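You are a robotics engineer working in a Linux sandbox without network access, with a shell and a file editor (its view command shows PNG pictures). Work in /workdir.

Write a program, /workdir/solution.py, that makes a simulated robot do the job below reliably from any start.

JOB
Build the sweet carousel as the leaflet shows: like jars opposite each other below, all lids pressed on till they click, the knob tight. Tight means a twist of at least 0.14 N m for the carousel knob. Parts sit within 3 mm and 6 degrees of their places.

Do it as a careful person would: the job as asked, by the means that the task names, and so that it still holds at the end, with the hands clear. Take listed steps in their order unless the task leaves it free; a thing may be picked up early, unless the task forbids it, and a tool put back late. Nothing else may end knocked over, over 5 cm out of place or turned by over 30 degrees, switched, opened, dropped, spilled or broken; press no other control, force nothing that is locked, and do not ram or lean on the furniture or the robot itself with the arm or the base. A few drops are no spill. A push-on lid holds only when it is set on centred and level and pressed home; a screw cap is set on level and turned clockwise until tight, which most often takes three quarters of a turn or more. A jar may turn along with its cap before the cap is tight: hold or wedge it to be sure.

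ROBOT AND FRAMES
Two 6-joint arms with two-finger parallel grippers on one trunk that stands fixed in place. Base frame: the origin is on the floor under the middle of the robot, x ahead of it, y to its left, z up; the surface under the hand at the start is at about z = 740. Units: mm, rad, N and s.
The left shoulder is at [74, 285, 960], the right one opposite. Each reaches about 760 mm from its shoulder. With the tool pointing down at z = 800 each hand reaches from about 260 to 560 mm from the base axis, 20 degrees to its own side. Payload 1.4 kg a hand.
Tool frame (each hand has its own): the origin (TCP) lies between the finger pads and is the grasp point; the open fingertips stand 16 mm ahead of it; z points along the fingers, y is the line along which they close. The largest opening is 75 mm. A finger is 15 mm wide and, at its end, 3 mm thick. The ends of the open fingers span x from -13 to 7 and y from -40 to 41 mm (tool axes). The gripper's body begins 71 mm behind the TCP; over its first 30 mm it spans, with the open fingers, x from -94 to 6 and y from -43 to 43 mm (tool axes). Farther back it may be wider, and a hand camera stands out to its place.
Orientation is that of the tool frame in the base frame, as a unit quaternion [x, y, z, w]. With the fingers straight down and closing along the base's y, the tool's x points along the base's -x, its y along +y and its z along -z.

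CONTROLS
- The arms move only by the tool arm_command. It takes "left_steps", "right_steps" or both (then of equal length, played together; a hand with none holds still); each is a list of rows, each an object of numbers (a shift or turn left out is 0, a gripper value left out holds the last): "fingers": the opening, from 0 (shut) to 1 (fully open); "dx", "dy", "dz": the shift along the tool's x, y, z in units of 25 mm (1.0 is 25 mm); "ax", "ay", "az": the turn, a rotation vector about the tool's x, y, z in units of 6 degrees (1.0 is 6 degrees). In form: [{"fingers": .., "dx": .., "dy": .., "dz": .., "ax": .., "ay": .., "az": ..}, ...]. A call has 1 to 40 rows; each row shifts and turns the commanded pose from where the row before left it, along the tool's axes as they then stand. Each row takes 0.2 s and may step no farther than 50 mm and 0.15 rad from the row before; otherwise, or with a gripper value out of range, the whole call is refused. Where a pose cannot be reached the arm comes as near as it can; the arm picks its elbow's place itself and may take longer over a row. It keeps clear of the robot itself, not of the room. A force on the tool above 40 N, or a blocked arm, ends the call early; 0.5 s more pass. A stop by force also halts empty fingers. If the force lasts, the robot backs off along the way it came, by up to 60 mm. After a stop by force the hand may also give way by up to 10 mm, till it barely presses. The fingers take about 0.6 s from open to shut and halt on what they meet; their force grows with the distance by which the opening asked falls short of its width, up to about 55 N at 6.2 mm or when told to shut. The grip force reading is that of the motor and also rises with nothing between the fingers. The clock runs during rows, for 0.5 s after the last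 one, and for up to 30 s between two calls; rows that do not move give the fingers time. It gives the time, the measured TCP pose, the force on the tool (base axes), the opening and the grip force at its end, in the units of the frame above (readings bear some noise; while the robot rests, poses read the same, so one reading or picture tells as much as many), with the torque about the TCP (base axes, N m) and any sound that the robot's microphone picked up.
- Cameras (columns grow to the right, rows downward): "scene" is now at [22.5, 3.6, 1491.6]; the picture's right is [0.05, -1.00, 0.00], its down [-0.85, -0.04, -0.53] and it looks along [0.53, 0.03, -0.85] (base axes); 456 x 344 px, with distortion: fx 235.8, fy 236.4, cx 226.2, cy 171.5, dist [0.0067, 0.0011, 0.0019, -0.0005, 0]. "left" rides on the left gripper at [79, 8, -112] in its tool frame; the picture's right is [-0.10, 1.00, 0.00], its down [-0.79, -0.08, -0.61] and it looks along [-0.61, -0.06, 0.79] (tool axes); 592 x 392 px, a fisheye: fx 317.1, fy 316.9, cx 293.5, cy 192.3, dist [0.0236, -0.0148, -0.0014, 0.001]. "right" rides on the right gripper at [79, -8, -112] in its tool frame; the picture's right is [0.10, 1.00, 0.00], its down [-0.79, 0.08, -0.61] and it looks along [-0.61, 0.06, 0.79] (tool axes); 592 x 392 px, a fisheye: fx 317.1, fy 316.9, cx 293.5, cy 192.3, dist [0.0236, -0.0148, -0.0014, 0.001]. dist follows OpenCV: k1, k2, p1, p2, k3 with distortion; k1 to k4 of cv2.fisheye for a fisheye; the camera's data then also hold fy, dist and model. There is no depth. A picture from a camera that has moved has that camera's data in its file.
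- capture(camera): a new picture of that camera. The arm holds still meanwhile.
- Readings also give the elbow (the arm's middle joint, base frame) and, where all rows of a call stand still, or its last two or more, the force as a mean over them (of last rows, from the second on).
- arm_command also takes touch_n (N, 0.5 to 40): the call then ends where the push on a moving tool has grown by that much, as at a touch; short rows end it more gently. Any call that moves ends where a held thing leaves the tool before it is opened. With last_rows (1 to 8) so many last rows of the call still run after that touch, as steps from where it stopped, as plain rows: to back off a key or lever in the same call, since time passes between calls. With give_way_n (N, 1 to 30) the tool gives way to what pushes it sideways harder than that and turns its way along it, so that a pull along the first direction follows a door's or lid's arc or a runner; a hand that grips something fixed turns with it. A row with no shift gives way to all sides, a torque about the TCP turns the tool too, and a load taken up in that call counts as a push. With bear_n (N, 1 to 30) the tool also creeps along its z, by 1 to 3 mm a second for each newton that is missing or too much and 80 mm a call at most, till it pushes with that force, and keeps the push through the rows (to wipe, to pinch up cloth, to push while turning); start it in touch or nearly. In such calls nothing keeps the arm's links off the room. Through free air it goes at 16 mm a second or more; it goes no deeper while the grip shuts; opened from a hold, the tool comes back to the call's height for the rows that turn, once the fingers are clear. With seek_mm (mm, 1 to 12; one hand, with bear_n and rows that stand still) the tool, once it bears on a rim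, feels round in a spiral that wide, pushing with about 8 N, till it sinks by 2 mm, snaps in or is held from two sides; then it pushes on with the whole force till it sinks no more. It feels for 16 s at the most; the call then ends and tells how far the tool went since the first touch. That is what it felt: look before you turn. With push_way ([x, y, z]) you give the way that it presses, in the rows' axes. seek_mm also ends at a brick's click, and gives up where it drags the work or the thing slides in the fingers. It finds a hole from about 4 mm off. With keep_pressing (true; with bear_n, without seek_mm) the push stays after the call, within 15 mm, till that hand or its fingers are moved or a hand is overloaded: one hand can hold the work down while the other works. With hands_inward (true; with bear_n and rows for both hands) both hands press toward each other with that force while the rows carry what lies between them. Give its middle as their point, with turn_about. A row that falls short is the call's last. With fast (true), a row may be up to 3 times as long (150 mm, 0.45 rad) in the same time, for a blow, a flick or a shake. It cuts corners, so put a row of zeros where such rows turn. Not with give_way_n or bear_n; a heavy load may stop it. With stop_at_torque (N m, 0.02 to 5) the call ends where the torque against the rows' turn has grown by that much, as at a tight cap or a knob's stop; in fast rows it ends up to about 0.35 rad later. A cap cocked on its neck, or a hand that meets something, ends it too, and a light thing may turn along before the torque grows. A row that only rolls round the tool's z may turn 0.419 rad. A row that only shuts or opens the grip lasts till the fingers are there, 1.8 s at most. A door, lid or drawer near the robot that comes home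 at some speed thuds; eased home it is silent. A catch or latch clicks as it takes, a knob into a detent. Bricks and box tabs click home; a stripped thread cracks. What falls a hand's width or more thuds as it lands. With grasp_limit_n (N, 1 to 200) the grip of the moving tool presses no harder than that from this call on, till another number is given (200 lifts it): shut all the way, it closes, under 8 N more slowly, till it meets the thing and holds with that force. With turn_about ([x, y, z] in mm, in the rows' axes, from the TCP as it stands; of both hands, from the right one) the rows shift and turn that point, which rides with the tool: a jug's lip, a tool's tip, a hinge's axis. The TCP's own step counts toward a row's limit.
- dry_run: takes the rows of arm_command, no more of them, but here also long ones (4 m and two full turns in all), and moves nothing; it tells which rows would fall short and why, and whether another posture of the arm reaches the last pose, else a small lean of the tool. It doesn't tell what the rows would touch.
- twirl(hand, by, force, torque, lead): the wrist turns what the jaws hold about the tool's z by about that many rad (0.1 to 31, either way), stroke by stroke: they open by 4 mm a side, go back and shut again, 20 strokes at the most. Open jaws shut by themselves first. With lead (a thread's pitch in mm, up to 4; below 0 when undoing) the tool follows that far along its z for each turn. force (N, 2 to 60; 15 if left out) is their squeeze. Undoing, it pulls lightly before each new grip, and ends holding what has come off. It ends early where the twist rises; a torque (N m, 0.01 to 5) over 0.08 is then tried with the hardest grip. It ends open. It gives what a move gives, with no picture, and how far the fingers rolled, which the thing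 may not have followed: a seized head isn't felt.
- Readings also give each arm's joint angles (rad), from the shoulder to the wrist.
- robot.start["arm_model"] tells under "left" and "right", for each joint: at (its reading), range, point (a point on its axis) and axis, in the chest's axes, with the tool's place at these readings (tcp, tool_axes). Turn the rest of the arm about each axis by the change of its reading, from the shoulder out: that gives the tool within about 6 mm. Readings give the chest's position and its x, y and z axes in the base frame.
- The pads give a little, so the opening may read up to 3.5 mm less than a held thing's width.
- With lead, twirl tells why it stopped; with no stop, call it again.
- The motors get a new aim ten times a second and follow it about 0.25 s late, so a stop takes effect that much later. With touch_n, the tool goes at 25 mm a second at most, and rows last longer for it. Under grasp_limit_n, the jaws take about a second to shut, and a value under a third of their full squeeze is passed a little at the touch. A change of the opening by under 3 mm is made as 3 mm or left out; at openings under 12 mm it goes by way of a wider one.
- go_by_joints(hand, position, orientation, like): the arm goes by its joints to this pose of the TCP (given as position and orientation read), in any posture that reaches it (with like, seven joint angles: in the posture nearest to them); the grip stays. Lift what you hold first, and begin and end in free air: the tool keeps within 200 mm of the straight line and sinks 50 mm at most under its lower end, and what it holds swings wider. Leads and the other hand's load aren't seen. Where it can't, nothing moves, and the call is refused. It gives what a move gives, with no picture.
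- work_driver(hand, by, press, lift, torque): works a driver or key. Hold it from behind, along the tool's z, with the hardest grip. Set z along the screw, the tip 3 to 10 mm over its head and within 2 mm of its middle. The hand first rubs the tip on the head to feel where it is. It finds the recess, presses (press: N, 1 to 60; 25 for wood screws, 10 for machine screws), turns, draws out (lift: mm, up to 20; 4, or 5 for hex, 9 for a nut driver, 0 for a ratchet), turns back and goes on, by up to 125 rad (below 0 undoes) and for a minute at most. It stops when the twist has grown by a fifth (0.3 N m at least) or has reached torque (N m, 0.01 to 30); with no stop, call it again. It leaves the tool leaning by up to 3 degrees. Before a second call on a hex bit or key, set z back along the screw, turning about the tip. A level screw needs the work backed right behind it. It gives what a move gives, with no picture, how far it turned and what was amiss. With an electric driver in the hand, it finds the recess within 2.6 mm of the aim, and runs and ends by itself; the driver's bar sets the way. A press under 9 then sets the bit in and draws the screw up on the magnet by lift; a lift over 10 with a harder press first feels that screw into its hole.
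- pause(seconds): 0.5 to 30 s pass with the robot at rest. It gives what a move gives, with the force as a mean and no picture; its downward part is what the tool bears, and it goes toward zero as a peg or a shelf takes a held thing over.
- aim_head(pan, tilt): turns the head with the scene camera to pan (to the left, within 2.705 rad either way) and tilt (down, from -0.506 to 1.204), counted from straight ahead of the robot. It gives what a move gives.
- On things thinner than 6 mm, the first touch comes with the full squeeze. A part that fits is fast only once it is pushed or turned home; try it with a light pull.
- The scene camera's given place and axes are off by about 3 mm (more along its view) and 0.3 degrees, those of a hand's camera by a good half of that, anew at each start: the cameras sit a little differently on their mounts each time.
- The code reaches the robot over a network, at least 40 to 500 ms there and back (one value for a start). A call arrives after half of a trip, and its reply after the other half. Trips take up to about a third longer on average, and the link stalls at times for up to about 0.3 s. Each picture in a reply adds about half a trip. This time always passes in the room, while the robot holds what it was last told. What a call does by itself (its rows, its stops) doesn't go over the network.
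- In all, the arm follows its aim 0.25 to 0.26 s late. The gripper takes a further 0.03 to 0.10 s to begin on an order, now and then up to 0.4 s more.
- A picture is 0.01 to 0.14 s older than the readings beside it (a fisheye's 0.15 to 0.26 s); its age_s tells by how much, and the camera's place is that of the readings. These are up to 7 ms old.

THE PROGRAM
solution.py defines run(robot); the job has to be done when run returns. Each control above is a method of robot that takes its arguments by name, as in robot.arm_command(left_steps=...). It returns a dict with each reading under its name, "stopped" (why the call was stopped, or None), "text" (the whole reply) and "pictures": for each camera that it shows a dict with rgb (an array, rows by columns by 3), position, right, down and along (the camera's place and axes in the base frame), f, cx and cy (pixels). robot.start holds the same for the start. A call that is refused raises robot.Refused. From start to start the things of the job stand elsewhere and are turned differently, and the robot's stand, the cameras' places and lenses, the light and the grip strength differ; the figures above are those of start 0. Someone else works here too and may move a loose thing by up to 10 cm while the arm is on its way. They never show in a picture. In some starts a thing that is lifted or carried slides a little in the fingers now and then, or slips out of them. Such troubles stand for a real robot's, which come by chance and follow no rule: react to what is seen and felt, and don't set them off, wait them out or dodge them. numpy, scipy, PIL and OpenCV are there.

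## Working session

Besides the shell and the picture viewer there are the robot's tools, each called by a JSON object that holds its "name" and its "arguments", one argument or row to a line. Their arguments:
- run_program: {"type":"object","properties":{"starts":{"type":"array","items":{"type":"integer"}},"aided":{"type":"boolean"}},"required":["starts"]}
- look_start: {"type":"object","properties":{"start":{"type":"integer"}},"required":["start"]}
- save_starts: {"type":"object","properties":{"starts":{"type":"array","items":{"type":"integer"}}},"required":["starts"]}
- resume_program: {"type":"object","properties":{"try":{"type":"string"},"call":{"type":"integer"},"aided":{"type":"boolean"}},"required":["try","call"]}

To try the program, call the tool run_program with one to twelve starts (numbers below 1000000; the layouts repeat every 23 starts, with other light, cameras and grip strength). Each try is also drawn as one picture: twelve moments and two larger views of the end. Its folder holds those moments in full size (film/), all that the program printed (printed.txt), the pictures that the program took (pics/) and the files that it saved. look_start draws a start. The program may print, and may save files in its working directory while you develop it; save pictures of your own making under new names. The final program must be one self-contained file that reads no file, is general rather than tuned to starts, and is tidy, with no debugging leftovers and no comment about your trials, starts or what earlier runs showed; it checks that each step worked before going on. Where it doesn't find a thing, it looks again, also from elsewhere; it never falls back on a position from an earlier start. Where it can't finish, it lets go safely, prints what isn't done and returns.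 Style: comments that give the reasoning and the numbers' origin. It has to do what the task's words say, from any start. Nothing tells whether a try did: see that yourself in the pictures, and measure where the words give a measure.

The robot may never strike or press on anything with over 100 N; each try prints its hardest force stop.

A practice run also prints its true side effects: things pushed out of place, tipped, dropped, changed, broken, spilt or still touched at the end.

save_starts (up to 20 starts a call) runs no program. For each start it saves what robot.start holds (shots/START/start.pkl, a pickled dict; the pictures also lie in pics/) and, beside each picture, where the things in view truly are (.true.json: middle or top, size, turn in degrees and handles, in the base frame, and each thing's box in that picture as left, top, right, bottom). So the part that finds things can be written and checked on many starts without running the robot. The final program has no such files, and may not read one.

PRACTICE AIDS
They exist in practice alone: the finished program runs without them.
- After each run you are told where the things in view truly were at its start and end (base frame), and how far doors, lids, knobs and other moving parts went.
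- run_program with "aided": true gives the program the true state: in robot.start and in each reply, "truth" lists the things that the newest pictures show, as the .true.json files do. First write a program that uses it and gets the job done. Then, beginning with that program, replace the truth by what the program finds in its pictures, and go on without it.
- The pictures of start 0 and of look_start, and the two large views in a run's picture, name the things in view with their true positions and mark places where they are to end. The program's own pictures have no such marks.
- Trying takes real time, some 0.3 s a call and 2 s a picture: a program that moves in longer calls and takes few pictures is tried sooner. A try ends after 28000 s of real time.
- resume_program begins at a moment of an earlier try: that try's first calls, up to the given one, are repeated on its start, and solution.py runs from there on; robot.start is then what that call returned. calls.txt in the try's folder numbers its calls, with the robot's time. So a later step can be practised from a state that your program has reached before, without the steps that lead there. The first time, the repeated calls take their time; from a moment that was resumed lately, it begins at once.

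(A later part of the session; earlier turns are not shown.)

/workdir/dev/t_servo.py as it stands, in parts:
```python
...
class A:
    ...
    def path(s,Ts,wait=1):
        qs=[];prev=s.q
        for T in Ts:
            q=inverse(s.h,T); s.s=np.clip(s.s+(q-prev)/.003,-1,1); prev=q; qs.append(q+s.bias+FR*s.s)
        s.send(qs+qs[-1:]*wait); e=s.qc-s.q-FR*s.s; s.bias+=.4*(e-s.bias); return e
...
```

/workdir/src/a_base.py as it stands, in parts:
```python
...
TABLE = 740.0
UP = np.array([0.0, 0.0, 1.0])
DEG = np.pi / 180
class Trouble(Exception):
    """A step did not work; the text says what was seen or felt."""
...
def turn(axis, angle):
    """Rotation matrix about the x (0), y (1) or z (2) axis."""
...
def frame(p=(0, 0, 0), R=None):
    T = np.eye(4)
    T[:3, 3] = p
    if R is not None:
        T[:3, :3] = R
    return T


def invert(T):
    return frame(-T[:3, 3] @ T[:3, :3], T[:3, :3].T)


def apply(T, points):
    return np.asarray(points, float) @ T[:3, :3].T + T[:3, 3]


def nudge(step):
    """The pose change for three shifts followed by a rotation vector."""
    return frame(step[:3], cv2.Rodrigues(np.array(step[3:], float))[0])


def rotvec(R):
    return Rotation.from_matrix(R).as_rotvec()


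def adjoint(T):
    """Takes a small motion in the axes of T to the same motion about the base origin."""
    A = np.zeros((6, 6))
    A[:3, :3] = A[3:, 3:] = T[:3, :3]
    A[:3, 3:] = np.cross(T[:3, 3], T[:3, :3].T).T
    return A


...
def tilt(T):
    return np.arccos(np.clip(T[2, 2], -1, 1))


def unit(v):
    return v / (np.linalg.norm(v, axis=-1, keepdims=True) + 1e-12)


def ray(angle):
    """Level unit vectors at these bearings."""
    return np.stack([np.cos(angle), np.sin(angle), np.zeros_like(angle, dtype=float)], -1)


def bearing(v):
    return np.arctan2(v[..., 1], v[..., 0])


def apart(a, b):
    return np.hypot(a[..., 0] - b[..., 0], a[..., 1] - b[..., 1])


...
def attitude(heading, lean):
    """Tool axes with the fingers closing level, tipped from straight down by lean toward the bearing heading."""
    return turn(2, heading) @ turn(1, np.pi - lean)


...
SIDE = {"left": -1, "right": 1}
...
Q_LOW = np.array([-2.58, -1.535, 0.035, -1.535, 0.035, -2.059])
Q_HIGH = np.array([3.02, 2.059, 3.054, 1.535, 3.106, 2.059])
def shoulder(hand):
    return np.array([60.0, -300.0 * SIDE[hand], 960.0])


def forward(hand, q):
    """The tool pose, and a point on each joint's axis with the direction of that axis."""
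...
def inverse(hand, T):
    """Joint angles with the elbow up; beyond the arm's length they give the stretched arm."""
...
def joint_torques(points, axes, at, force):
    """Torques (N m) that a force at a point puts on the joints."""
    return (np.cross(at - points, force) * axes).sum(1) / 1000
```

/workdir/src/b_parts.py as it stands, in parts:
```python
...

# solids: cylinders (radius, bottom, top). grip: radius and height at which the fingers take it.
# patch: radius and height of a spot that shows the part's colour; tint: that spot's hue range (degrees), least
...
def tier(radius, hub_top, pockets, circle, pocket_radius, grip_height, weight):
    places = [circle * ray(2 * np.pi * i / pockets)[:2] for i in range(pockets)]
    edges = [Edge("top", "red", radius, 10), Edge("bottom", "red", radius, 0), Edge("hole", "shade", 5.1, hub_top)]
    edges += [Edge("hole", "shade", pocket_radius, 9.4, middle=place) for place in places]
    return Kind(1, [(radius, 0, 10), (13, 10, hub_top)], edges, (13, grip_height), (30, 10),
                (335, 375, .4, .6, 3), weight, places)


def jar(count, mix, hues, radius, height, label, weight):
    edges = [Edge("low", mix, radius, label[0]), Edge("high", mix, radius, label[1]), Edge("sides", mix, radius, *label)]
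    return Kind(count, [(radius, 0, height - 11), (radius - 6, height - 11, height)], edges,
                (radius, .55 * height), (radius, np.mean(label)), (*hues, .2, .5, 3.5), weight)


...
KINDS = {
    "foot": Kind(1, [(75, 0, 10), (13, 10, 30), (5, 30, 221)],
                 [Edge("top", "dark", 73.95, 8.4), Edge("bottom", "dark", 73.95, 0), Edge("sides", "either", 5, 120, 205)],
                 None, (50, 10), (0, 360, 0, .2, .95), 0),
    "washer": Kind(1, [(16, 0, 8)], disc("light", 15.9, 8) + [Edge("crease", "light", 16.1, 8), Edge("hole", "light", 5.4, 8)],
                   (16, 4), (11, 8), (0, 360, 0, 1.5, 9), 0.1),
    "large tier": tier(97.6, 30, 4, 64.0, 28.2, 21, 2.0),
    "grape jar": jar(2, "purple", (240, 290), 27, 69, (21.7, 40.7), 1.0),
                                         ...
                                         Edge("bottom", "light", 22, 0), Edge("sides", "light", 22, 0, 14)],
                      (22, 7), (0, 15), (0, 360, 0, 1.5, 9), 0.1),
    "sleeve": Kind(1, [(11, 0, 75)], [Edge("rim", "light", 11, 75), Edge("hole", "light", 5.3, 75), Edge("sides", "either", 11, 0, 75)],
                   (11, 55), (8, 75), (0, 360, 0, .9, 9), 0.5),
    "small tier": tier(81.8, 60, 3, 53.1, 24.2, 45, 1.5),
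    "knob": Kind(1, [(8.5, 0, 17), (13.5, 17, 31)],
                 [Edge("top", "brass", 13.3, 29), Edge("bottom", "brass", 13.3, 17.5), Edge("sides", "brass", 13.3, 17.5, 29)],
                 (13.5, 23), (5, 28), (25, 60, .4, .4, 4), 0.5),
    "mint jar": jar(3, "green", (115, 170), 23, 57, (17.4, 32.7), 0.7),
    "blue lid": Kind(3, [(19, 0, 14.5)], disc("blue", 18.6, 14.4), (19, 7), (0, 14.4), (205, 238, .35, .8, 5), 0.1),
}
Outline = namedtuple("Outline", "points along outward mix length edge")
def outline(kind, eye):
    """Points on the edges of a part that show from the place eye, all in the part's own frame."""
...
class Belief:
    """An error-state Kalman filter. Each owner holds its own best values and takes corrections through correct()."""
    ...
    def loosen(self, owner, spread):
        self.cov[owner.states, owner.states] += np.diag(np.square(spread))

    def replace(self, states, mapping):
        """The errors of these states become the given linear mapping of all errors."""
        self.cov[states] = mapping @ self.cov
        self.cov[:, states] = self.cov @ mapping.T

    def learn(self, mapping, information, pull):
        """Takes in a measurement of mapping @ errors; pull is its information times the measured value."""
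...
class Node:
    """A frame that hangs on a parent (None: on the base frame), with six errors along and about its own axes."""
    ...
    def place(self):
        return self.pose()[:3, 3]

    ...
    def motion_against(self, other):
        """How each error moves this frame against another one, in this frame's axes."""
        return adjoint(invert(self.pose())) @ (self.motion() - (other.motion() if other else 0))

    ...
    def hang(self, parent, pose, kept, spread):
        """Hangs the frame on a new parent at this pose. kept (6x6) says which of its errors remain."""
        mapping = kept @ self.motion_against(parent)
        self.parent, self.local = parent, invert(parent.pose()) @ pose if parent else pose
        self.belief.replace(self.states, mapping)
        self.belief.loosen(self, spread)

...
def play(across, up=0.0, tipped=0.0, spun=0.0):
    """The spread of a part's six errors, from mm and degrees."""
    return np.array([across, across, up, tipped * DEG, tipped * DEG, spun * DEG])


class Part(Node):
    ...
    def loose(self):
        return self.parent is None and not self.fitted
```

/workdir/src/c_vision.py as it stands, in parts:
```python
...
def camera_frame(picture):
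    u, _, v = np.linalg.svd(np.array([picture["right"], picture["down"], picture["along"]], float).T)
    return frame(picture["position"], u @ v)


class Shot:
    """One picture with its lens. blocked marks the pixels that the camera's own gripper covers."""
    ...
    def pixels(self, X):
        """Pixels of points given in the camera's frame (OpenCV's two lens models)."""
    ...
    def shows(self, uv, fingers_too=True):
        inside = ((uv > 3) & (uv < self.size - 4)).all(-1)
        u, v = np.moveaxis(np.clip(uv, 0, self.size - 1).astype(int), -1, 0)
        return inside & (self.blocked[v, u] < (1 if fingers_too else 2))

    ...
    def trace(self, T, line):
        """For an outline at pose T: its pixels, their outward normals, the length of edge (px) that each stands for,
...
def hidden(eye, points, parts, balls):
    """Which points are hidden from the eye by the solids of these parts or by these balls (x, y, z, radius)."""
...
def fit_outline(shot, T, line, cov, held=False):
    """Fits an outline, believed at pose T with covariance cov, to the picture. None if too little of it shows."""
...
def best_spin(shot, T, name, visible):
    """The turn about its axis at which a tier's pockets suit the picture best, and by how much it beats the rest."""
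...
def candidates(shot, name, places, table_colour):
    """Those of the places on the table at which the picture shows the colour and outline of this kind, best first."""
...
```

```bash
cd /workdir && cat > src/d_arm.py <<'E'


# ---------------------------------------------------------------- an arm

FULL_OPENING = 75.0
# The joints are springs (N m / rad) with dry friction, so each stops short of its command by a dead band (rad).
STIFFNESS = np.array([80, 80, 80, 8, 8, 8.0])
DEAD_BAND = np.array([3.5, 11, 10, 7, 4.5, 5]) / 1000
# Mean and spread of the error model: the stand's shift (mm) and tilt; each joint's zero; the links' bending per N m
# at joints 2 to 5; each joint's backlash; and a small rest in each joint that changes as the arm moves on.
ARM_ERRORS = np.r_[np.zeros(12), .001, .002, .006, .004, np.full(6, -.001), np.zeros(6)]
ARM_SPREADS = np.r_[6, 4, 4, .012, .018, .005, np.full(6, .035), .003, .003, .006, .008, np.full(6, .0015), np.full(6, .0015)]


def blob(middle, radius=0.0, half_height=0.0, rounding=0.0):
    """Everything that can collide is an upright cylinder with a rounded skin; a ball is one of no size."""
    return [*middle, radius, half_height, rounding]


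def gaps(a, b):
    """The distance between each of the blobs a and each of the blobs b; below zero where they overlap."""
    a, b = a[:, None], b[None]
    across = apart(a, b) - a[..., 3] - b[..., 3]
    up = abs(a[..., 2] - b[..., 2]) - a[..., 4] - b[..., 4]
    return (np.hypot(np.maximum(across, 0), np.maximum(up, 0)) + np.minimum(np.maximum(across, up), 0)
            - a[..., 5] - b[..., 5])


def finger_balls():
    """One finger, its inner face at y = 0: a wedge 15 mm wide and 3 thick at its end, 70 wide and 22 thick at its root."""
    balls = []
    for z in (14.5, 6, -3, -13, -25, -39, -54):
        r = np.interp(z, (-55, 14.5), (11, 1.5))
        near, far = 7 - r, np.interp(z, (-62, -43, -11, 15), (-66, -52, -31, -8.6)) + r
        balls += [(x, r, z, r) for x in np.linspace(near, far, 3 if z > -10 else 4)]
    return np.array(balls)


FINGER = finger_balls()
# The gripper's body as the task gives it, and the motor behind it.
BODY = np.array([(x, y, -80, 15) for x in (-79, -56, -32, -9) for y in (-28, 0, 28)]
                + [(x, y, -67, 4) for x in (-90, -44, 2) for y in (-39, -13, 13, 39)]
                + [(-44, 0, -125, 40), (-44, 0, -168, 42)] + [(x, 0, -125, 9) for x in (10, 30, 50)], float)


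class Arm:
    """Knows where its tool truly is, as far as the belief does, and moves it there."""

    def __init__(self, robot, belief, hand):
        self.robot, self.belief, self.hand = robot, belief, hand
        self.errors = ARM_ERRORS.copy()
        belief.add(self, ARM_SPREADS)
        self.held = None
        self.sense = np.zeros(6)            # which way each joint last moved, from -1 to 1
        self.dead_band, self.bias = DEAD_BAND.copy(), np.zeros(6)
        self.q = None
        self.read(robot.start)
        self.command, self.aim = self.q.copy(), self.read_pose
        self.mount = invert(self.read_pose) @ camera_frame(robot.start["pictures"][hand])
        self.camera = Node(belief, self, self.mount, play(1.6, 2, .2, .2))
        self.body = np.vstack([BODY, [*apply(self.mount, [0, 0, -6]), 20]])

    def read(self, reply):
        self.read_pose = frame(reply[self.hand + "_position"],
                               Rotation.from_quat(reply[self.hand + "_orientation"]).as_matrix())
        self.opening = reply[self.hand + "_gripper_width"]
        self.force = np.array(reply[self.hand + "_force"])
        self.set_joints(inverse(self.hand, self.read_pose))

    def set_joints(self, q):
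        if self.q is not None:
            # The model's small rest is forgotten over a third of a radian of joint travel.
            kept, rest = np.exp(-np.linalg.norm(q - self.q) / .35), slice(self.states.stop - 6, self.states.stop)
            self.errors[-6:] *= kept
            self.belief.replace(rest, kept * np.eye(len(self.belief.cov))[rest])
            self.belief.cov[rest, rest] += np.diag((1 - kept ** 2) * ARM_SPREADS[-6:] ** 2)
        self.q, self.known = q, None

    def correct(self, change):
        self.errors += change
        self.known = None

    def load(self, q, force=(0, 0, 0)):
        """Joint torques from the weight of what is held and from a further force on the tool."""
        T, points, axes = forward(self.hand, q)
        weight = self.held.kind.weight if self.held else 0
        return joint_torques(points, axes, apply(T, [0, 0, 8]), force - weight * UP)

    def effects(self, q):
        """How the true joint angles depend on the errors that follow the stand's."""
        T, points, axes = forward(self.hand, q)
        torque = self.load(q)
        # Rough weights (N) of the upper arm, forearm, wrist and gripper, each borne by the joints before it.
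        for joints, at, weight in ((2, points[1:3].mean(0), 15), (3, points[2:4].mean(0), 10),
                                   (4, points[4], 9), (5, points[5] + 80 * T[:3, 2], 7)):
            torque[:joints] += joint_torques(points, axes, at, -weight * UP)[:joints]
        return np.hstack([np.eye(6), np.diag(torque)[:, 1:5], np.diag(self.sense), np.eye(6)])

    def stand(self):
        return frame(shoulder(self.hand)) @ nudge(self.errors[:6]) @ frame(-shoulder(self.hand))

    def pose(self):
        if self.known is None:
            self.known = self.stand() @ forward(self.hand, self.q + self.effects(self.q) @ self.errors[6:])[0]
        return self.known

    def motion(self):
        effects = self.effects(self.q)
        _, points, axes = forward(self.hand, self.q + effects @ self.errors[6:])
        J = np.zeros((6, len(self.belief.cov)))
        J[:, self.states] = np.hstack([adjoint(frame(shoulder(self.hand))),
                                       adjoint(self.stand()) @ np.vstack([np.cross(points, axes).T, axes.T]) @ effects])
        return J

    def joints_for(self, T):
        """The joint readings at which the tool truly stands at T."""
        q = inverse(self.hand, invert(self.stand()) @ T)
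        return q - self.effects(q) @ self.errors[6:]

    def room_in_joints(self, T):
        """How far (rad) the joints stay from their stops at T. An elbow within 0.2 rad of straight counts as one."""
        q = inverse(self.hand, invert(self.stand()) @ T) - self.errors[6:12]
        return min((q - Q_LOW).min(), (Q_HIGH - q).min(), q[2] - .44)

    def balls(self, T, opening):
        """The fingers and the rest of the arm as balls (x, y, z, radius), with the tool at T."""
        fingers = np.vstack([(FINGER + [0, opening / 2, 0, 0]) * [1, side, 1, 1] for side in (1, -1)])
        _, points, _ = forward(self.hand, inverse(self.hand, T))
        links = [(*(points[i] + u * (points[i + 1] - points[i])), 48) for i in (1, 2) for u in (.25, .5, .75, 1)]
        fingers, body = (np.c_[apply(T, b[:, :3]), b[:, 3]] for b in (fingers, self.body))
        return fingers, np.vstack([body, links])

    def send(self, commands, opening=None, **options):
        """Plays these joint commands, one a row, as steps of the commanded pose."""
        for first in range(0, len(commands), 40):
            rows = []
            for self.command in commands[first:first + 40]:
                goal = forward(self.hand, self.command)[0]
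                step = invert(self.aim) @ goal
                # A row may hold 50 mm and 0.15 rad.
                n = int(max(np.linalg.norm(step[:3, 3]) / 49, np.linalg.norm(rotvec(step[:3, :3])) / .147)) + 1
                piece = rotvec(step[:3, :3]) / n
                for i in range(n):
                    shift = step[:3, 3] @ nudge(np.r_[0, 0, 0, i * piece])[:3, :3] / n
                    rows.append(dict(zip(("dx", "dy", "dz", "ax", "ay", "az"), np.r_[shift / 25, piece / (6 * DEG)].tolist())))
                self.aim = goal
            if opening is not None:
                rows[0]["fingers"] = float(np.clip(opening / FULL_OPENING, 0, 1))
            for start in range(0, len(rows), 40):
                reply = self.robot.arm_command(**{self.hand + "_steps": rows[start:start + 40]}, **options)
                self.read(reply)
                if reply["stopped"]:
                    self.command, self.aim = self.q.copy(), self.read_pose
                    self.sense[:] = 0
                    raise Trouble(f"the {self.hand} arm was stopped: {reply['stopped']}")
        return reply

    def follow(self, poses, opening=None, free=True, rest=1, **options):
        """Moves through these true tool poses, commanding each joint ahead by its dead band and by its give under
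        the load. What is still missing after a move in free air improves those allowances."""
        commands, before = [], self.q
        for T in poses:
            q = self.joints_for(T)
            self.sense = np.clip(self.sense + (q - before) / .003, -1, 1)
            commands.append(q + self.bias + self.dead_band * self.sense - self.load(q) / STIFFNESS)
            before = q
        reply = self.send(commands + commands[-1:] * rest, opening, **options)
        if free:
            missing = before - self.q
            self.bias += np.where(abs(missing) > .02, .8, .3) * missing
            self.dead_band = np.clip(self.dead_band + .12 * np.clip(missing, -.01, .01) * self.sense, 0, 2 * DEAD_BAND)
        return reply

    def move(self, T, step=12, **options):
        """A straight move that starts and ends gently, with rows of this many mm at the most."""
        start = self.pose()
        return self.follow(eased(lambda u: between(start, T, u), start, T, step), **options)

    def grip(self, opening, **options):
        return self.send([self.command] * 2, opening, **options)


def between(A, B, u):
    return frame(A[:3, 3] + u * (B[:3, 3] - A[:3, 3]), A[:3, :3] @ nudge(np.r_[0, 0, 0, u * rotvec(A[:3, :3].T @ B[:3, :3])])[:3, :3])


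def eased(path, A, B, step):
    """Poses along path(0..1) from A to B on a cosine's pace; a radian of turning counts as 300 mm."""
    length = max(np.linalg.norm(B[:3, 3] - A[:3, 3]), 300 * np.linalg.norm(rotvec(A[:3, :3].T @ B[:3, :3])))
    n = max(3, int(np.ceil(1.57 * length / step)))
    return [path(u) for u in (1 - np.cos(np.pi * np.arange(1, n + 1) / n)) / 2]


def swung(hand, A, B, u):
    """The pose at the share u of a swing about the shoulder from A to B; it stays in reach where both ends are."""
    hub = frame(shoulder(hand))
    a, b = (bearing(T[:3, 3] - hub[:3, 3]) for T in (A, B))
    flat_a, flat_b = (frame(R=turn(2, -angle)) @ invert(hub) @ T for angle, T in ((a, A), (b, B)))
    return hub @ frame(R=turn(2, a + u * (b - a))) @ between(flat_a, flat_b, u)
E
cat > src/e_world.py <<'E'


# ---------------------------------------------------------------- the table, its parts and the cameras

ON_TABLE = np.diag([1, 1, 0, 0, 0, 1.0])     # the errors that a part standing on the table can have


class World:
    def __init__(self, robot):
        self.robot, self.belief = robot, Belief()
        self.arms = {hand: Arm(robot, self.belief, hand) for hand in SIDE}
        self.head = Node(self.belief, None, camera_frame(robot.start["pictures"]["scene"]), np.zeros(6))
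        self.scene = Node(self.belief, self.head, np.eye(4), play(3, 5, .3, .3))
        self.parts = []
        self.backdrop = np.zeros((0, 6))    # blobs for what stands on the table behind the parts
        self.table_colour = {}

    def named(self, name):
        return [part for part in self.parts if part.name == name]

    def add(self, name, place, doubt):
        self.parts.append(Part(self.belief, name, frame(place), play(doubt, spun=40 * bool(KINDS[name].pockets))))
        return self.parts[-1]

    def shoot(self, camera):
        picture = self.robot.capture(camera=camera)["pictures"][camera]
        if camera == "scene":
            self.head.local = camera_frame(picture)
            return Shot(picture, self.scene)
        arm = self.arms[camera]
        # The picture's data give the arm's pose to more digits than the readings do.
        arm.set_joints(inverse(camera, camera_frame(picture) @ invert(arm.mount)))
        shot = Shot(picture, arm.camera)
        finger = np.array([(7, 0, 16), (7, 3, 16), (-9, 0, 16), (7, 23, -55), (7, 23, -70), (7, 0, -70), (-68, 0, -62)])
        shapes = [(1, (finger + [0, arm.opening / 2, 0]) * [1, side, 1]) for side in (1, -1)]
        shapes += [(2, [(7, y, z) for y in (-55, 0, 55) for z in (-60, -130)] + [(-68, y, -60) for y in (-40, 40)])]
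        for mark, corners in shapes:
            hull = cv2.convexHull(shot.pixels(apply(invert(arm.camera.local), corners)).astype(np.int32))
            cv2.fillConvexPoly(shot.blocked, hull, mark)
        shot.blocked = cv2.dilate(shot.blocked, np.ones((11, 11), np.uint8))
        return shot

    def visible(self, shot):
        """A function that gives the unhidden outline of a part at a pose."""
        eye = shot.camera.pose()[:3, 3]
        solids = [(part, part.pose()) for part in self.parts if not part.lost]
        balls = np.vstack([np.vstack(arm.balls(arm.pose(), arm.opening)) + [0, 0, 0, 4]
                           for arm in self.arms.values() if arm.camera is not shot.camera])

        def unhidden(name, T, part=None):
            line = outline(name, apply(invert(T), eye))
            # Others are grown by a millimetre, as an edge right beside theirs is spoilt; the part itself is shrunk.
            near = [(other, T if other is part else pose, -1.5 if other is part else 1) for other, pose in solids
                    if np.linalg.norm(np.cross(pose[:3, 3] - eye, unit(T[:3, 3] - eye))) < 330]
            clear = ~hidden(eye, apply(T, line.points), near, balls)
            return Outline(*(column[clear] for column in line))
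        return unhidden

    def look(self, camera):
        """Takes a picture and lets every part that shows in it correct the belief."""
        shot = self.shoot(camera)
        unhidden = self.visible(shot)
        lines = {}
        for part in self.parts:
            part.sighting = None
            if not part.lost and apply(invert(shot.camera.pose()), part.place())[2] > -60:
                lines[part] = unhidden(part.name, part.pose(), part)

        def clearness(part):
            uv, _, length, _ = shot.trace(part.pose(), lines[part])
            return (length * shot.shows(uv) * lines[part].mix.any(1)).sum() / (1 + len(part.kind.pockets))

        # The clearest go first: each match narrows the search for the next.
        for part in sorted((part for part in lines if len(lines[part].points) >= 10), key=clearness, reverse=True):
            self.match(shot, part, lines[part], unhidden)
        return shot

    def match(self, shot, part, line, unhidden):
        held = part.parent is shot.camera.parent
        for extra in (0, 7) if part.loose() else (0,):
            mapping = part.motion_against(shot.camera)
            cov = mapping @ self.belief.cov @ mapping.T + np.diag(play(extra) ** 2)
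            spin_known = not part.kind.pockets or cov[5, 5] < (4 * DEG) ** 2
            tried = line if spin_known else Outline(*(column[line.edge < 3] for column in line))
            part.sighting = seen = fit_outline(shot, part.pose(), tried, cov, held)
            if seen is None:
                return
            # A loose part that has been nudged must match better to be believed.
            if seen.share > (.65 if extra else .45) and seen.surprise < 25:
                self.belief.loosen(part, play(extra))
                self.belief.learn(mapping, seen.information, seen.pull)
                if not spin_known:
                    angle, lead = best_spin(shot, part.pose(), part.name, lambda T: unhidden(part.name, T, part))
                    if lead > 8:
                        part.hang(part.parent, part.pose() @ frame(R=turn(2, angle)), self.turned(angle), play(0, spun=3))
                        self.match(shot, part, unhidden(part.name, part.pose(), part), unhidden)
                return
        part.sighting = seen._replace(share=0)

    @staticmethod
    def turned(angle):
        """What remains of a part's errors when it is turned about its axis by an angle that is known afresh."""
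        return np.diag([1, 1, 1, 1, 1, 0]) @ adjoint(frame(R=turn(2, -angle)))

    def seen(self, part):
        return part.sighting is not None and part.sighting.share > 0
E
cat > src/f_plan.py <<'E'


# ---------------------------------------------------------------- planning

CLUTTER_TOP = TABLE + 75        # the tallest loose part, the sleeve
TABLE_BLOB = blob((0, 0, 0), 1e4, TABLE)
# The plate that carries the arms ends at x = 150 and z = 893; the head's mast stands behind its middle.
ROBOT_BLOBS = [blob((150 - 1e4, 0, 0), 1e4, 893), blob((-20, 0, 1200), 50, 400)]


def part_blobs(part, T):
    return [blob(apply(T, [0, 0, (bottom + top) / 2]), radius, (top - bottom) / 2 + radius * np.sin(tilt(T)))
            for radius, bottom, top in part.kind.solids]


def as_blobs(balls):
    return np.c_[balls[:, :3], np.zeros((len(balls), 2)), balls[:, 3]]


def grasp_pose(place, kind, heading, lean):
    """The tool pose that holds a part standing at this place."""
    R = attitude(heading, lean)
    # The fingertips' lowest corner goes to the kind's grip height. The pad above that corner lies ahead of it by
    # half a fingertip when the tool points down, and evenly about it at 45 degrees.
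    corner = place + kind.grip[1] * UP - 7.5 * (1 - lean / (45 * DEG)) * ray(heading)
    return frame(corner - R @ [6.5, 0, 16], R)


class Planner:
    """Answers where an arm has room, for the things as they are believed to stand when it is made."""

    def __init__(self, world, arm):
        self.arm = arm
        other = next(a for a in world.arms.values() if a is not arm)
        entries = [(part, b) for part in world.parts if not part.lost and part.parent is not arm
                   for b in part_blobs(part, part.pose())]
        entries += [("table", TABLE_BLOB)] + [(None, b) for b in (*ROBOT_BLOBS, *world.backdrop)]
        self.owners, self.blobs = [owner for owner, _ in entries], np.array([b for _, b in entries])
        self.other_arm = as_blobs(np.vstack(other.balls(other.pose(), other.opening)))[::2]

    def but(self, spared):
        return self.blobs[[not any(owner is s for s in spared) for owner in self.owners]]

    def room(self, T, opening, gone=(), touched=(), cargo=None):
        """The least gap of the arm with its tool at T. Parts that are gone do not count; those that are touched
        count for the arm but not for its fingers. cargo is a held part with its pose in the tool."""
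        fingers, rest = map(as_blobs, self.arm.balls(T, opening))
        # The upper arm starts on the robot's own plate, so only the hand and forearm are tried.
        least = min(gaps(fingers, self.but((*gone, *touched))).min(), gaps(np.delete(rest, np.s_[-8:-5], 0), self.but(gone)).min())
        if cargo:
            least = min(least, gaps(np.array(part_blobs(cargo[0], T @ cargo[1])), self.but(gone)).min())
        return least

    def strain(self, poses, opening, **spared):
        """A cost for standing at all of these poses: it grows as gaps and joint ranges run out; inf if they do."""
        joints = min(self.arm.room_in_joints(T) for T in poses)
        if joints < .05:
            return np.inf
        room = min(self.room(T, opening, **spared) for T in poses)
        return np.inf if room < 2 else .05 / joints + (8 / min(room, 25)) ** 2

    def best_heading(self, place, poses_at, opening, **spared):
        """The least strain and its heading; the arm likes to work in its own plane."""
        own = bearing(place - shoulder(self.arm.hand))
        best = np.inf, own
        for off in sorted(np.arange(-100, 101, 12.5) * DEG, key=abs):
            if .6 * off ** 2 < best[0]:
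                best = min(best, (.6 * off ** 2 + self.strain(poses_at(own + off), opening, **spared), own + off))
        return best

    def route(self, goal, opening):
        """Tool poses that lead to the goal with the most room, up to 30 mm, by the shortest of a few detours."""
        arm, start = self.arm, self.arm.pose()
        cargo = arm.held and (arm.held, arm.held.local)
        hub = shoulder(arm.hand)

        def room(T):
            if arm.room_in_joints(T) < 0:
                return -99
            others = gaps(as_blobs(np.vstack(arm.balls(T, opening)))[::3], self.other_arm).min() - 20
            return min(self.room(T, opening, cargo=cargo), others)

        def via(T, radius, height):
            out = min(radius, apart(T[:3, 3], hub)) * ray(bearing(T[:3, 3] - hub))
            return frame([*(hub + out)[:2], max(height, T[2, 3])], T[:3, :3])

        def length(stops):
            return sum(np.linalg.norm(a[:3, 3] - b[:3, 3]) for a, b in zip(stops, stops[1:]))

        ways = [[start, goal]]
        for radius, height in itertools.product((900, 420, 340, 270), (0, 900, 960, 1010, 1060)):
            a, b = via(start, radius, height), via(goal, radius, height)
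            ways += [[start, a, goal], [start, b, goal], [start, a, b, goal]]
        # Near either end the path need only be as free as that end is, and gain room as it leaves it.
        ends = [(T[:3, 3], room(T)) for T in (start, goal)]
        best = -np.inf, None
        for stops in sorted(ways, key=length):
            legs = [(a, b) for a, b in zip(stops, stops[1:]) if not np.allclose(a, b)] or [(start, goal)]
            poses = [T for a, b in legs for T in eased(lambda u: swung(arm.hand, a, b, u), a, b, 32)]
            spare = np.inf
            for T in poses[::-1]:
                wanted = min(30, *(gap - 2 + .15 * np.linalg.norm(T[:3, 3] - end) for end, gap in ends))
                spare = min(spare, room(T) - wanted)
                if spare <= best[0]:
                    break
            else:
                best = spare, poses
                if spare >= 0:
                    break
        if best[0] < -22:
            raise Trouble(f"the {arm.hand} arm has no free way")
        return best[1]
E
python - <<'E'
import re
s=open('/workdir/src/b_parts.py').read()
s=s.replace('tier(97.6, 30, 4, 64.0, 28.2, 21, 2.0)','tier(97.6, 30, 4, 64.0, 28.2, 13, 2.0)').replace('tier(81.8, 60, 3, 53.1, 24.2, 45, 1.5)','tier(81.8, 60, 3, 53.1, 24.2, 30, 1.5)')
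s=s.replace('(radius, .55 * height), (radius','(radius, .45 * height), (radius').replace('(16, 4), (11, 8)','(16, 1.5), (11, 8)').replace('(22, 7), (0, 15)','(22, 3), (0, 15)').replace('(11, 55), (8, 75)','(11, 45), (8, 75)').replace('(13.5, 23), (5, 28)','(13.5, 15), (5, 28)').replace('(19, 7), (0, 14.4)','(19, 3), (0, 14.4)')
s=s.replace('grip: radius and height at which the fingers take it.','grip: the radius where it is taken, and the height of the fingertips then.')
open('/workdir/src/b_parts.py','w').write(s)
E
cat > dev/replay0.py <<'E'
# replays the pictures of run 005 through the new filter
import sys,pickle,time
src=''.join(open(f'/workdir/src/{n}.py').read() for n in('a_base','b_parts','c_vision','d_arm','e_world','f_plan')); exec(compile(src,'sol','exec'))
np.set_printoptions(suppress=True,precision=1,linewidth=200)
L=pickle.load(open('runs/005_start0/log.pkl','rb'))
NAME={'carousel foot':'foot','nylon washer':'washer','large carousel tier':'large tier','small carousel tier':'small tier','lemon drop jar':'lemon jar','grape drop jar':'grape jar','mint drop jar':'mint jar','spindle sleeve':'sleeve','large jar lid':'white lid'}
class R:
    start=L[0][2]
    def capture(s,camera): return s.cur
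r=R(); w=World(r); ims=[]
for i,(n,k,rep) in enumerate(L):
    if n=='arm_command':
        for h,a in w.arms.items():
            if h+'_steps' in k: q=a.q; a.read(rep); a.sense=np.clip(a.sense+(a.q-q)/.003,-1,1)
    if n=='capture':
        r.cur=rep; t0=time.time()
        if not w.parts:
            shot=w.shoot('scene'); G=np.stack(np.meshgrid(np.arange(200,800,3.),np.arange(-700,700,3.),[740.]),-1).reshape(-1,3)
            for name in KINDS:
                c=candidates(shot,name,G,np.array([89,81,78.])); print(name,[(round(float(s),2),p[:2].astype(int).tolist()) for s,p in c])
                for s,p in c[:KINDS[name].count]: w.add(name,p,6)
            T=rep['truth']; print(time.time()-t0)
        shot=w.look(k['camera'])
        err=[min(np.linalg.norm(p.place()[:2]-t['centre'][:2]) for p in w.named(NAME[t['name']])) for t in T]
        print(i,k['camera'],'%.2fs'%(time.time()-t0),' '.join('%s:%.1f/%d'%(p.name[0]+p.name.split()[-1][0],p.sighting.share,p.sighting.surprise) for p in w.parts if p.sighting),'| err %.1f %.1f'%(np.median(err),max(err)))
for a in w.arms.values(): print(a.errors[:3],a.errors[3:]*1e3,(invert(a.mount)@a.camera.local)[:3,3])
E
python dev/replay0.py
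```

```text
foot [(0.77, [530, -4]), (0.51, [752, -4]), (0.4, [572, 245]), (0.33, [770, -493]), (0.31, [626, -190]), (0.3, [206, 407]), (0.29, [215, -358])]
washer [(1.0, [341, 23]), (0.98, [518, -277]), (0.96, [431, -241]), (0.92, [359, -424]), (0.9, [401, -142]), (0.84, [758, -478]), (0.77, [734, -361])]
large tier [(0.95, [512, 404]), (0.43, [383, 185])]
grape jar [(0.62, [557, -496]), (0.57, [608, -127]), (0.34, [776, -427]), (0.28, [593, -538]), (0.28, [659, -142])]
lemon jar [(0.8, [500, -394]), (0.79, [578, 143]), (0.45, [542, -424]), (0.4, [626, 155]), (0.26, [272, -175]), (0.26, [755, -343])]
white lid [(1.0, [398, -139]), (1.0, [428, -241]), (1.0, [515, -277]), (0.99, [356, -421]), (0.83, [752, -472]), (0.76, [695, -88]), (0.73, [743, -382]), (0.7, [668, 80]), (0.63, [671, 455]), (0.62, [716, -304])]
sleeve [(0.95, [311, -88]), (0.92, [311, 23]), (0.52, [323, -316]), (0.47, [224, -160]), (0.44, [212, -289]), (0.43, [476, -373]), (0.41, [551, 128])]
small tier [(0.98, [365, 176]), (0.42, [524, 422])]
knob [(0.97, [257, -163]), (0.84, [479, -394]), (0.82, [527, -412]), (0.79, [608, 152]), (0.79, [554, 143]), (0.67, [563, 125]), (0.63, [485, -376])]
mint jar [(0.45, [590, -382]), (0.43, [530, -184]), (0.42, [350, -334]), (0.31, [380, -361]), (0.25, [566, -202]), (0.23, [626, -412])]
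blue lid [(1.0, [410, -4]), (0.99, [323, -157]), (0.99, [425, -319])]
2.3926196098327637
4 scene 2.94s ff:1.0/0 ww:1.0/0 lt:0.9/0 gj:0.9/0 gj:0.9/0 lj:1.0/0 lj:1.0/0 wl:0.8/0 wl:0.7/0 wl:0.8/0 wl:0.7/0 ss:1.0/0 st:1.0/1 kk:1.0/0 mj:0.8/0 mj:0.9/0 mj:0.9/0 bl:1.0/0 bl:1.0/0 bl:1.0/0 | err 3.8 5.9
6 right 0.13s ff:1.0/0 gj:1.0/0 gj:0.9/0 lj:0.9/0 wl:0.9/2 wl:1.0/2 wl:1.0/1 wl:0.9/2 mj:0.9/0 mj:0.8/0 bl:1.0/2 bl:1.0/0 | err 3.4 5.7
8 right 0.09s gj:1.0/0 wl:1.0/0 wl:1.0/1 wl:1.0/1 mj:1.0/0 mj:0.9/0 bl:1.0/0 | err 3.4 5.7
10 right 0.09s ff:0.9/0 wl:1.0/0 wl:1.0/0 wl:0.9/0 wl:0.9/1 mj:0.9/1 bl:1.0/0 bl:1.0/0 | err 3.6 9.6
12 right 0.10s ff:0.8/0 gj:1.0/0 gj:1.0/0 lj:1.0/1 wl:1.0/0 wl:1.0/3 wl:1.0/2 wl:1.0/0 mj:1.0/0 mj:1.0/0 bl:1.0/0 | err 3.6 9.0
14 right 0.08s gj:1.0/0 gj:1.0/0 lj:0.9/0 wl:1.0/0 mj:1.0/0 mj:0.9/0 | err 3.6 9.0
16 right 0.07s gj:1.0/0 gj:1.0/0 lj:1.0/0 wl:1.0/0 mj:0.9/0 mj:1.0/0 | err 3.6 9.1
18 right 0.11s ff:0.9/1 gj:1.0/0 lj:0.0/0 lj:1.0/0 wl:1.0/0 wl:0.9/0 wl:1.0/0 wl:1.0/1 ss:1.0/0 mj:1.0/0 bl:1.0/1 bl:1.0/0 bl:1.0/0 | err 3.4 9.1
20 right 0.08s ff:0.8/0 gj:1.0/0 wl:1.0/0 wl:1.0/0 mj:0.9/0 mj:0.9/0 bl:1.0/0 | err 3.4 9.4
22 right 0.09s wl:0.9/0 wl:1.0/0 wl:1.0/0 kk:0.7/0 mj:0.9/0 bl:1.0/1 bl:1.0/0 | err 3.4 9.4
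24 right 0.13s ff:1.0/0 ww:1.0/0 lt:0.8/0 gj:1.0/0 lj:0.0/0 wl:1.0/0 wl:1.0/0 wl:0.9/0 ss:0.9/0 st:0.9/1 kk:0.9/1 mj:1.0/0 mj:1.0/0 mj:0.9/0 bl:1.0/0 bl:1.0/0 | err 3.3 9.4
26 right 0.11s lt:1.0/0 wl:1.0/0 wl:0.9/0 wl:1.0/0 wl:0.7/0 ss:0.6/0 st:1.0/0 kk:0.0/0 mj:1.0/0 mj:1.0/0 bl:1.0/0 bl:1.0/0 | err 3.3 9.5
28 right 0.13s ff:0.9/0 ww:0.8/1 lt:1.0/0 lj:1.0/0 wl:0.9/0 wl:1.0/0 wl:0.9/0 ss:0.9/0 st:0.8/2 kk:0.0/0 mj:1.0/0 mj:1.0/0 mj:1.0/0 bl:1.0/0 bl:1.0/0 bl:1.0/0 | err 3.3 9.5
30 right 0.10s ww:1.0/0 lt:0.8/0 wl:1.0/0 wl:1.0/0 wl:1.0/0 wl:0.9/0 ss:0.5/0 st:0.9/1 kk:0.9/0 mj:0.9/0 bl:1.0/0 bl:1.0/0 | err 3.3 9.5
32 right 0.10s ff:1.0/0 ww:0.9/0 wl:1.0/0 wl:1.0/0 wl:0.9/0 ss:0.9/0 st:1.0/0 mj:1.0/0 bl:1.0/1 bl:0.9/0 bl:1.0/0 | err 3.3 9.5
34 right 0.11s ff:0.8/0 ww:0.9/0 lt:1.0/0 gj:1.0/0 lj:1.0/0 wl:1.0/0 wl:1.0/0 ss:0.7/0 st:0.9/1 mj:1.0/0 bl:1.0/0 | err 3.3 9.5
36 right 0.08s ff:0.8/0 ww:0.9/1 gj:0.9/0 lj:1.0/0 st:1.0/4 bl:1.0/0 | err 3.3 9.6
38 right 0.09s ff:0.7/0 ww:0.9/0 lt:0.8/0 gj:1.0/0 lj:1.0/0 st:1.0/0 mj:1.0/0 bl:1.0/0 | err 3.3 9.7
40 right 0.08s ff:0.7/0 lt:1.0/0 gj:1.0/1 lj:1.0/0 st:0.9/0 mj:1.0/0 bl:1.0/0 | err 3.3 9.8
42 right 0.11s ff:0.9/1 ww:0.9/1 lt:0.8/0 gj:1.0/0 lj:0.0/0 lj:1.0/0 wl:1.0/1 st:1.0/0 mj:1.0/0 mj:0.9/0 bl:1.0/0 | err 3.3 9.9
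44 right 0.13s ff:0.9/3 ww:0.9/0 lt:0.8/0 lj:0.0/0 lj:1.0/0 wl:1.0/0 wl:0.9/1 wl:1.0/0 wl:0.9/0 ss:0.9/0 st:0.9/0 kk:0.6/0 mj:1.0/0 mj:1.0/0 mj:0.9/0 bl:1.0/0 bl:1.0/0 bl:0.9/0 | err 3.2 9.9
46 right 0.10s gj:0.9/0 gj:1.0/0 lj:0.0/0 wl:1.0/0 wl:0.9/0 wl:0.8/2 mj:0.9/0 mj:0.9/0 mj:0.9/0 bl:0.8/0 | err 3.2 9.9
49 left 0.11s ff:1.0/0 lt:1.0/3 lj:1.0/0 st:0.9/6 | err 3.4 9.9
51 left 0.08s lt:1.0/1 lj:1.0/0 | err 3.3 9.7
53 left 0.06s lt:1.0/1 lj:1.0/0 | err 3.3 9.6
55 left 0.13s ff:1.0/0 ww:1.0/4 lt:1.0/1 gj:1.0/0 lj:0.0/0 lj:1.0/0 wl:1.0/0 wl:0.9/0 wl:1.0/0 ss:0.8/0 st:1.0/5 mj:1.0/0 mj:0.9/0 bl:1.0/0 bl:1.0/0 bl:1.0/0 | err 3.3 9.5
57 left 0.12s ww:0.9/0 lt:1.0/1 gj:1.0/0 lj:0.0/0 wl:1.0/0 wl:0.8/0 wl:0.8/0 ss:0.9/0 st:1.0/0 mj:1.0/0 bl:1.0/0 bl:1.0/0 bl:1.0/0 | err 3.4 9.6
59 left 0.12s ff:0.9/0 ww:0.9/0 lt:1.0/0 gj:1.0/0 lj:0.0/2 lj:1.0/0 wl:0.9/0 wl:0.9/0 wl:0.8/0 st:0.9/0 mj:1.0/0 mj:1.0/0 bl:1.0/0 bl:1.0/0 | err 3.4 9.5
61 left 0.09s ff:0.8/0 ww:0.8/0 lj:1.0/0 wl:0.6/0 ss:1.0/0 st:1.0/1 kk:0.7/0 bl:1.0/0 | err 3.4 9.6
63 left 0.09s ff:0.8/0 ww:0.9/1 lj:1.0/0 ss:0.7/0 st:1.0/1 kk:0.7/0 mj:1.0/0 bl:1.0/0 | err 3.3 9.6
65 left 0.10s ff:0.8/1 ww:0.9/0 gj:1.0/0 lj:1.0/0 wl:0.6/0 ss:0.8/0 st:1.0/0 kk:0.8/0 mj:1.0/0 bl:1.0/0 | err 3.3 9.6
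67 left 0.12s ff:0.9/1 gj:1.0/0 gj:1.0/0 lj:0.0/0 lj:1.0/1 wl:0.9/4 wl:0.9/0 wl:0.8/0 ss:0.9/1 mj:0.9/0 mj:1.0/0 bl:1.0/0 bl:1.0/0 bl:1.0/0 | err 3.3 9.6
69 left 0.11s ff:1.0/0 gj:1.0/0 gj:1.0/0 lj:0.0/0 wl:0.9/0 wl:1.0/1 wl:0.9/0 wl:0.9/0 mj:1.0/0 mj:1.0/0 mj:0.9/0 bl:1.0/0 | err 3.3 9.6
71 left 0.11s ff:0.8/0 gj:1.0/0 gj:0.9/0 lj:0.0/0 wl:0.9/2 wl:0.9/0 mj:1.0/0 mj:0.9/0 mj:0.9/0 bl:1.0/0 | err 3.3 9.6
73 left 0.08s ff:0.9/0 gj:1.0/0 lj:0.0/0 wl:1.0/2 mj:1.0/0 bl:1.0/0 | err 3.3 9.6
75 left 0.09s ff:1.0/0 ww:0.8/0 lt:1.0/1 lj:0.9/0 wl:0.9/0 st:1.0/0 bl:1.0/0 | err 3.3 9.7
[10.7  1.9 -3.9] [ -1.4 -23.3  -1.4   3.6  16.7  -5.6  54.9  31.1  29.    0.8   0.4   6.1   4.   -1.7  -1.2  -0.5  -1.2  -0.1  -0.2   0.2  -0.2  -0.1  -0.    0.1  -0.1] [-0.1  0.2 -2.2]
[12.4 -0.7 -4.2] [ -1.6 -15.6  -1.2   2.4   2.6   5.6  49.6 -10.6  38.5   1.   -1.    6.    4.3  -2.2  -1.2   0.   -0.4   0.3  -0.4   0.    0.   -0.   -0.    0.   -0. ] [ 1.7 -0.1  2.3]
```

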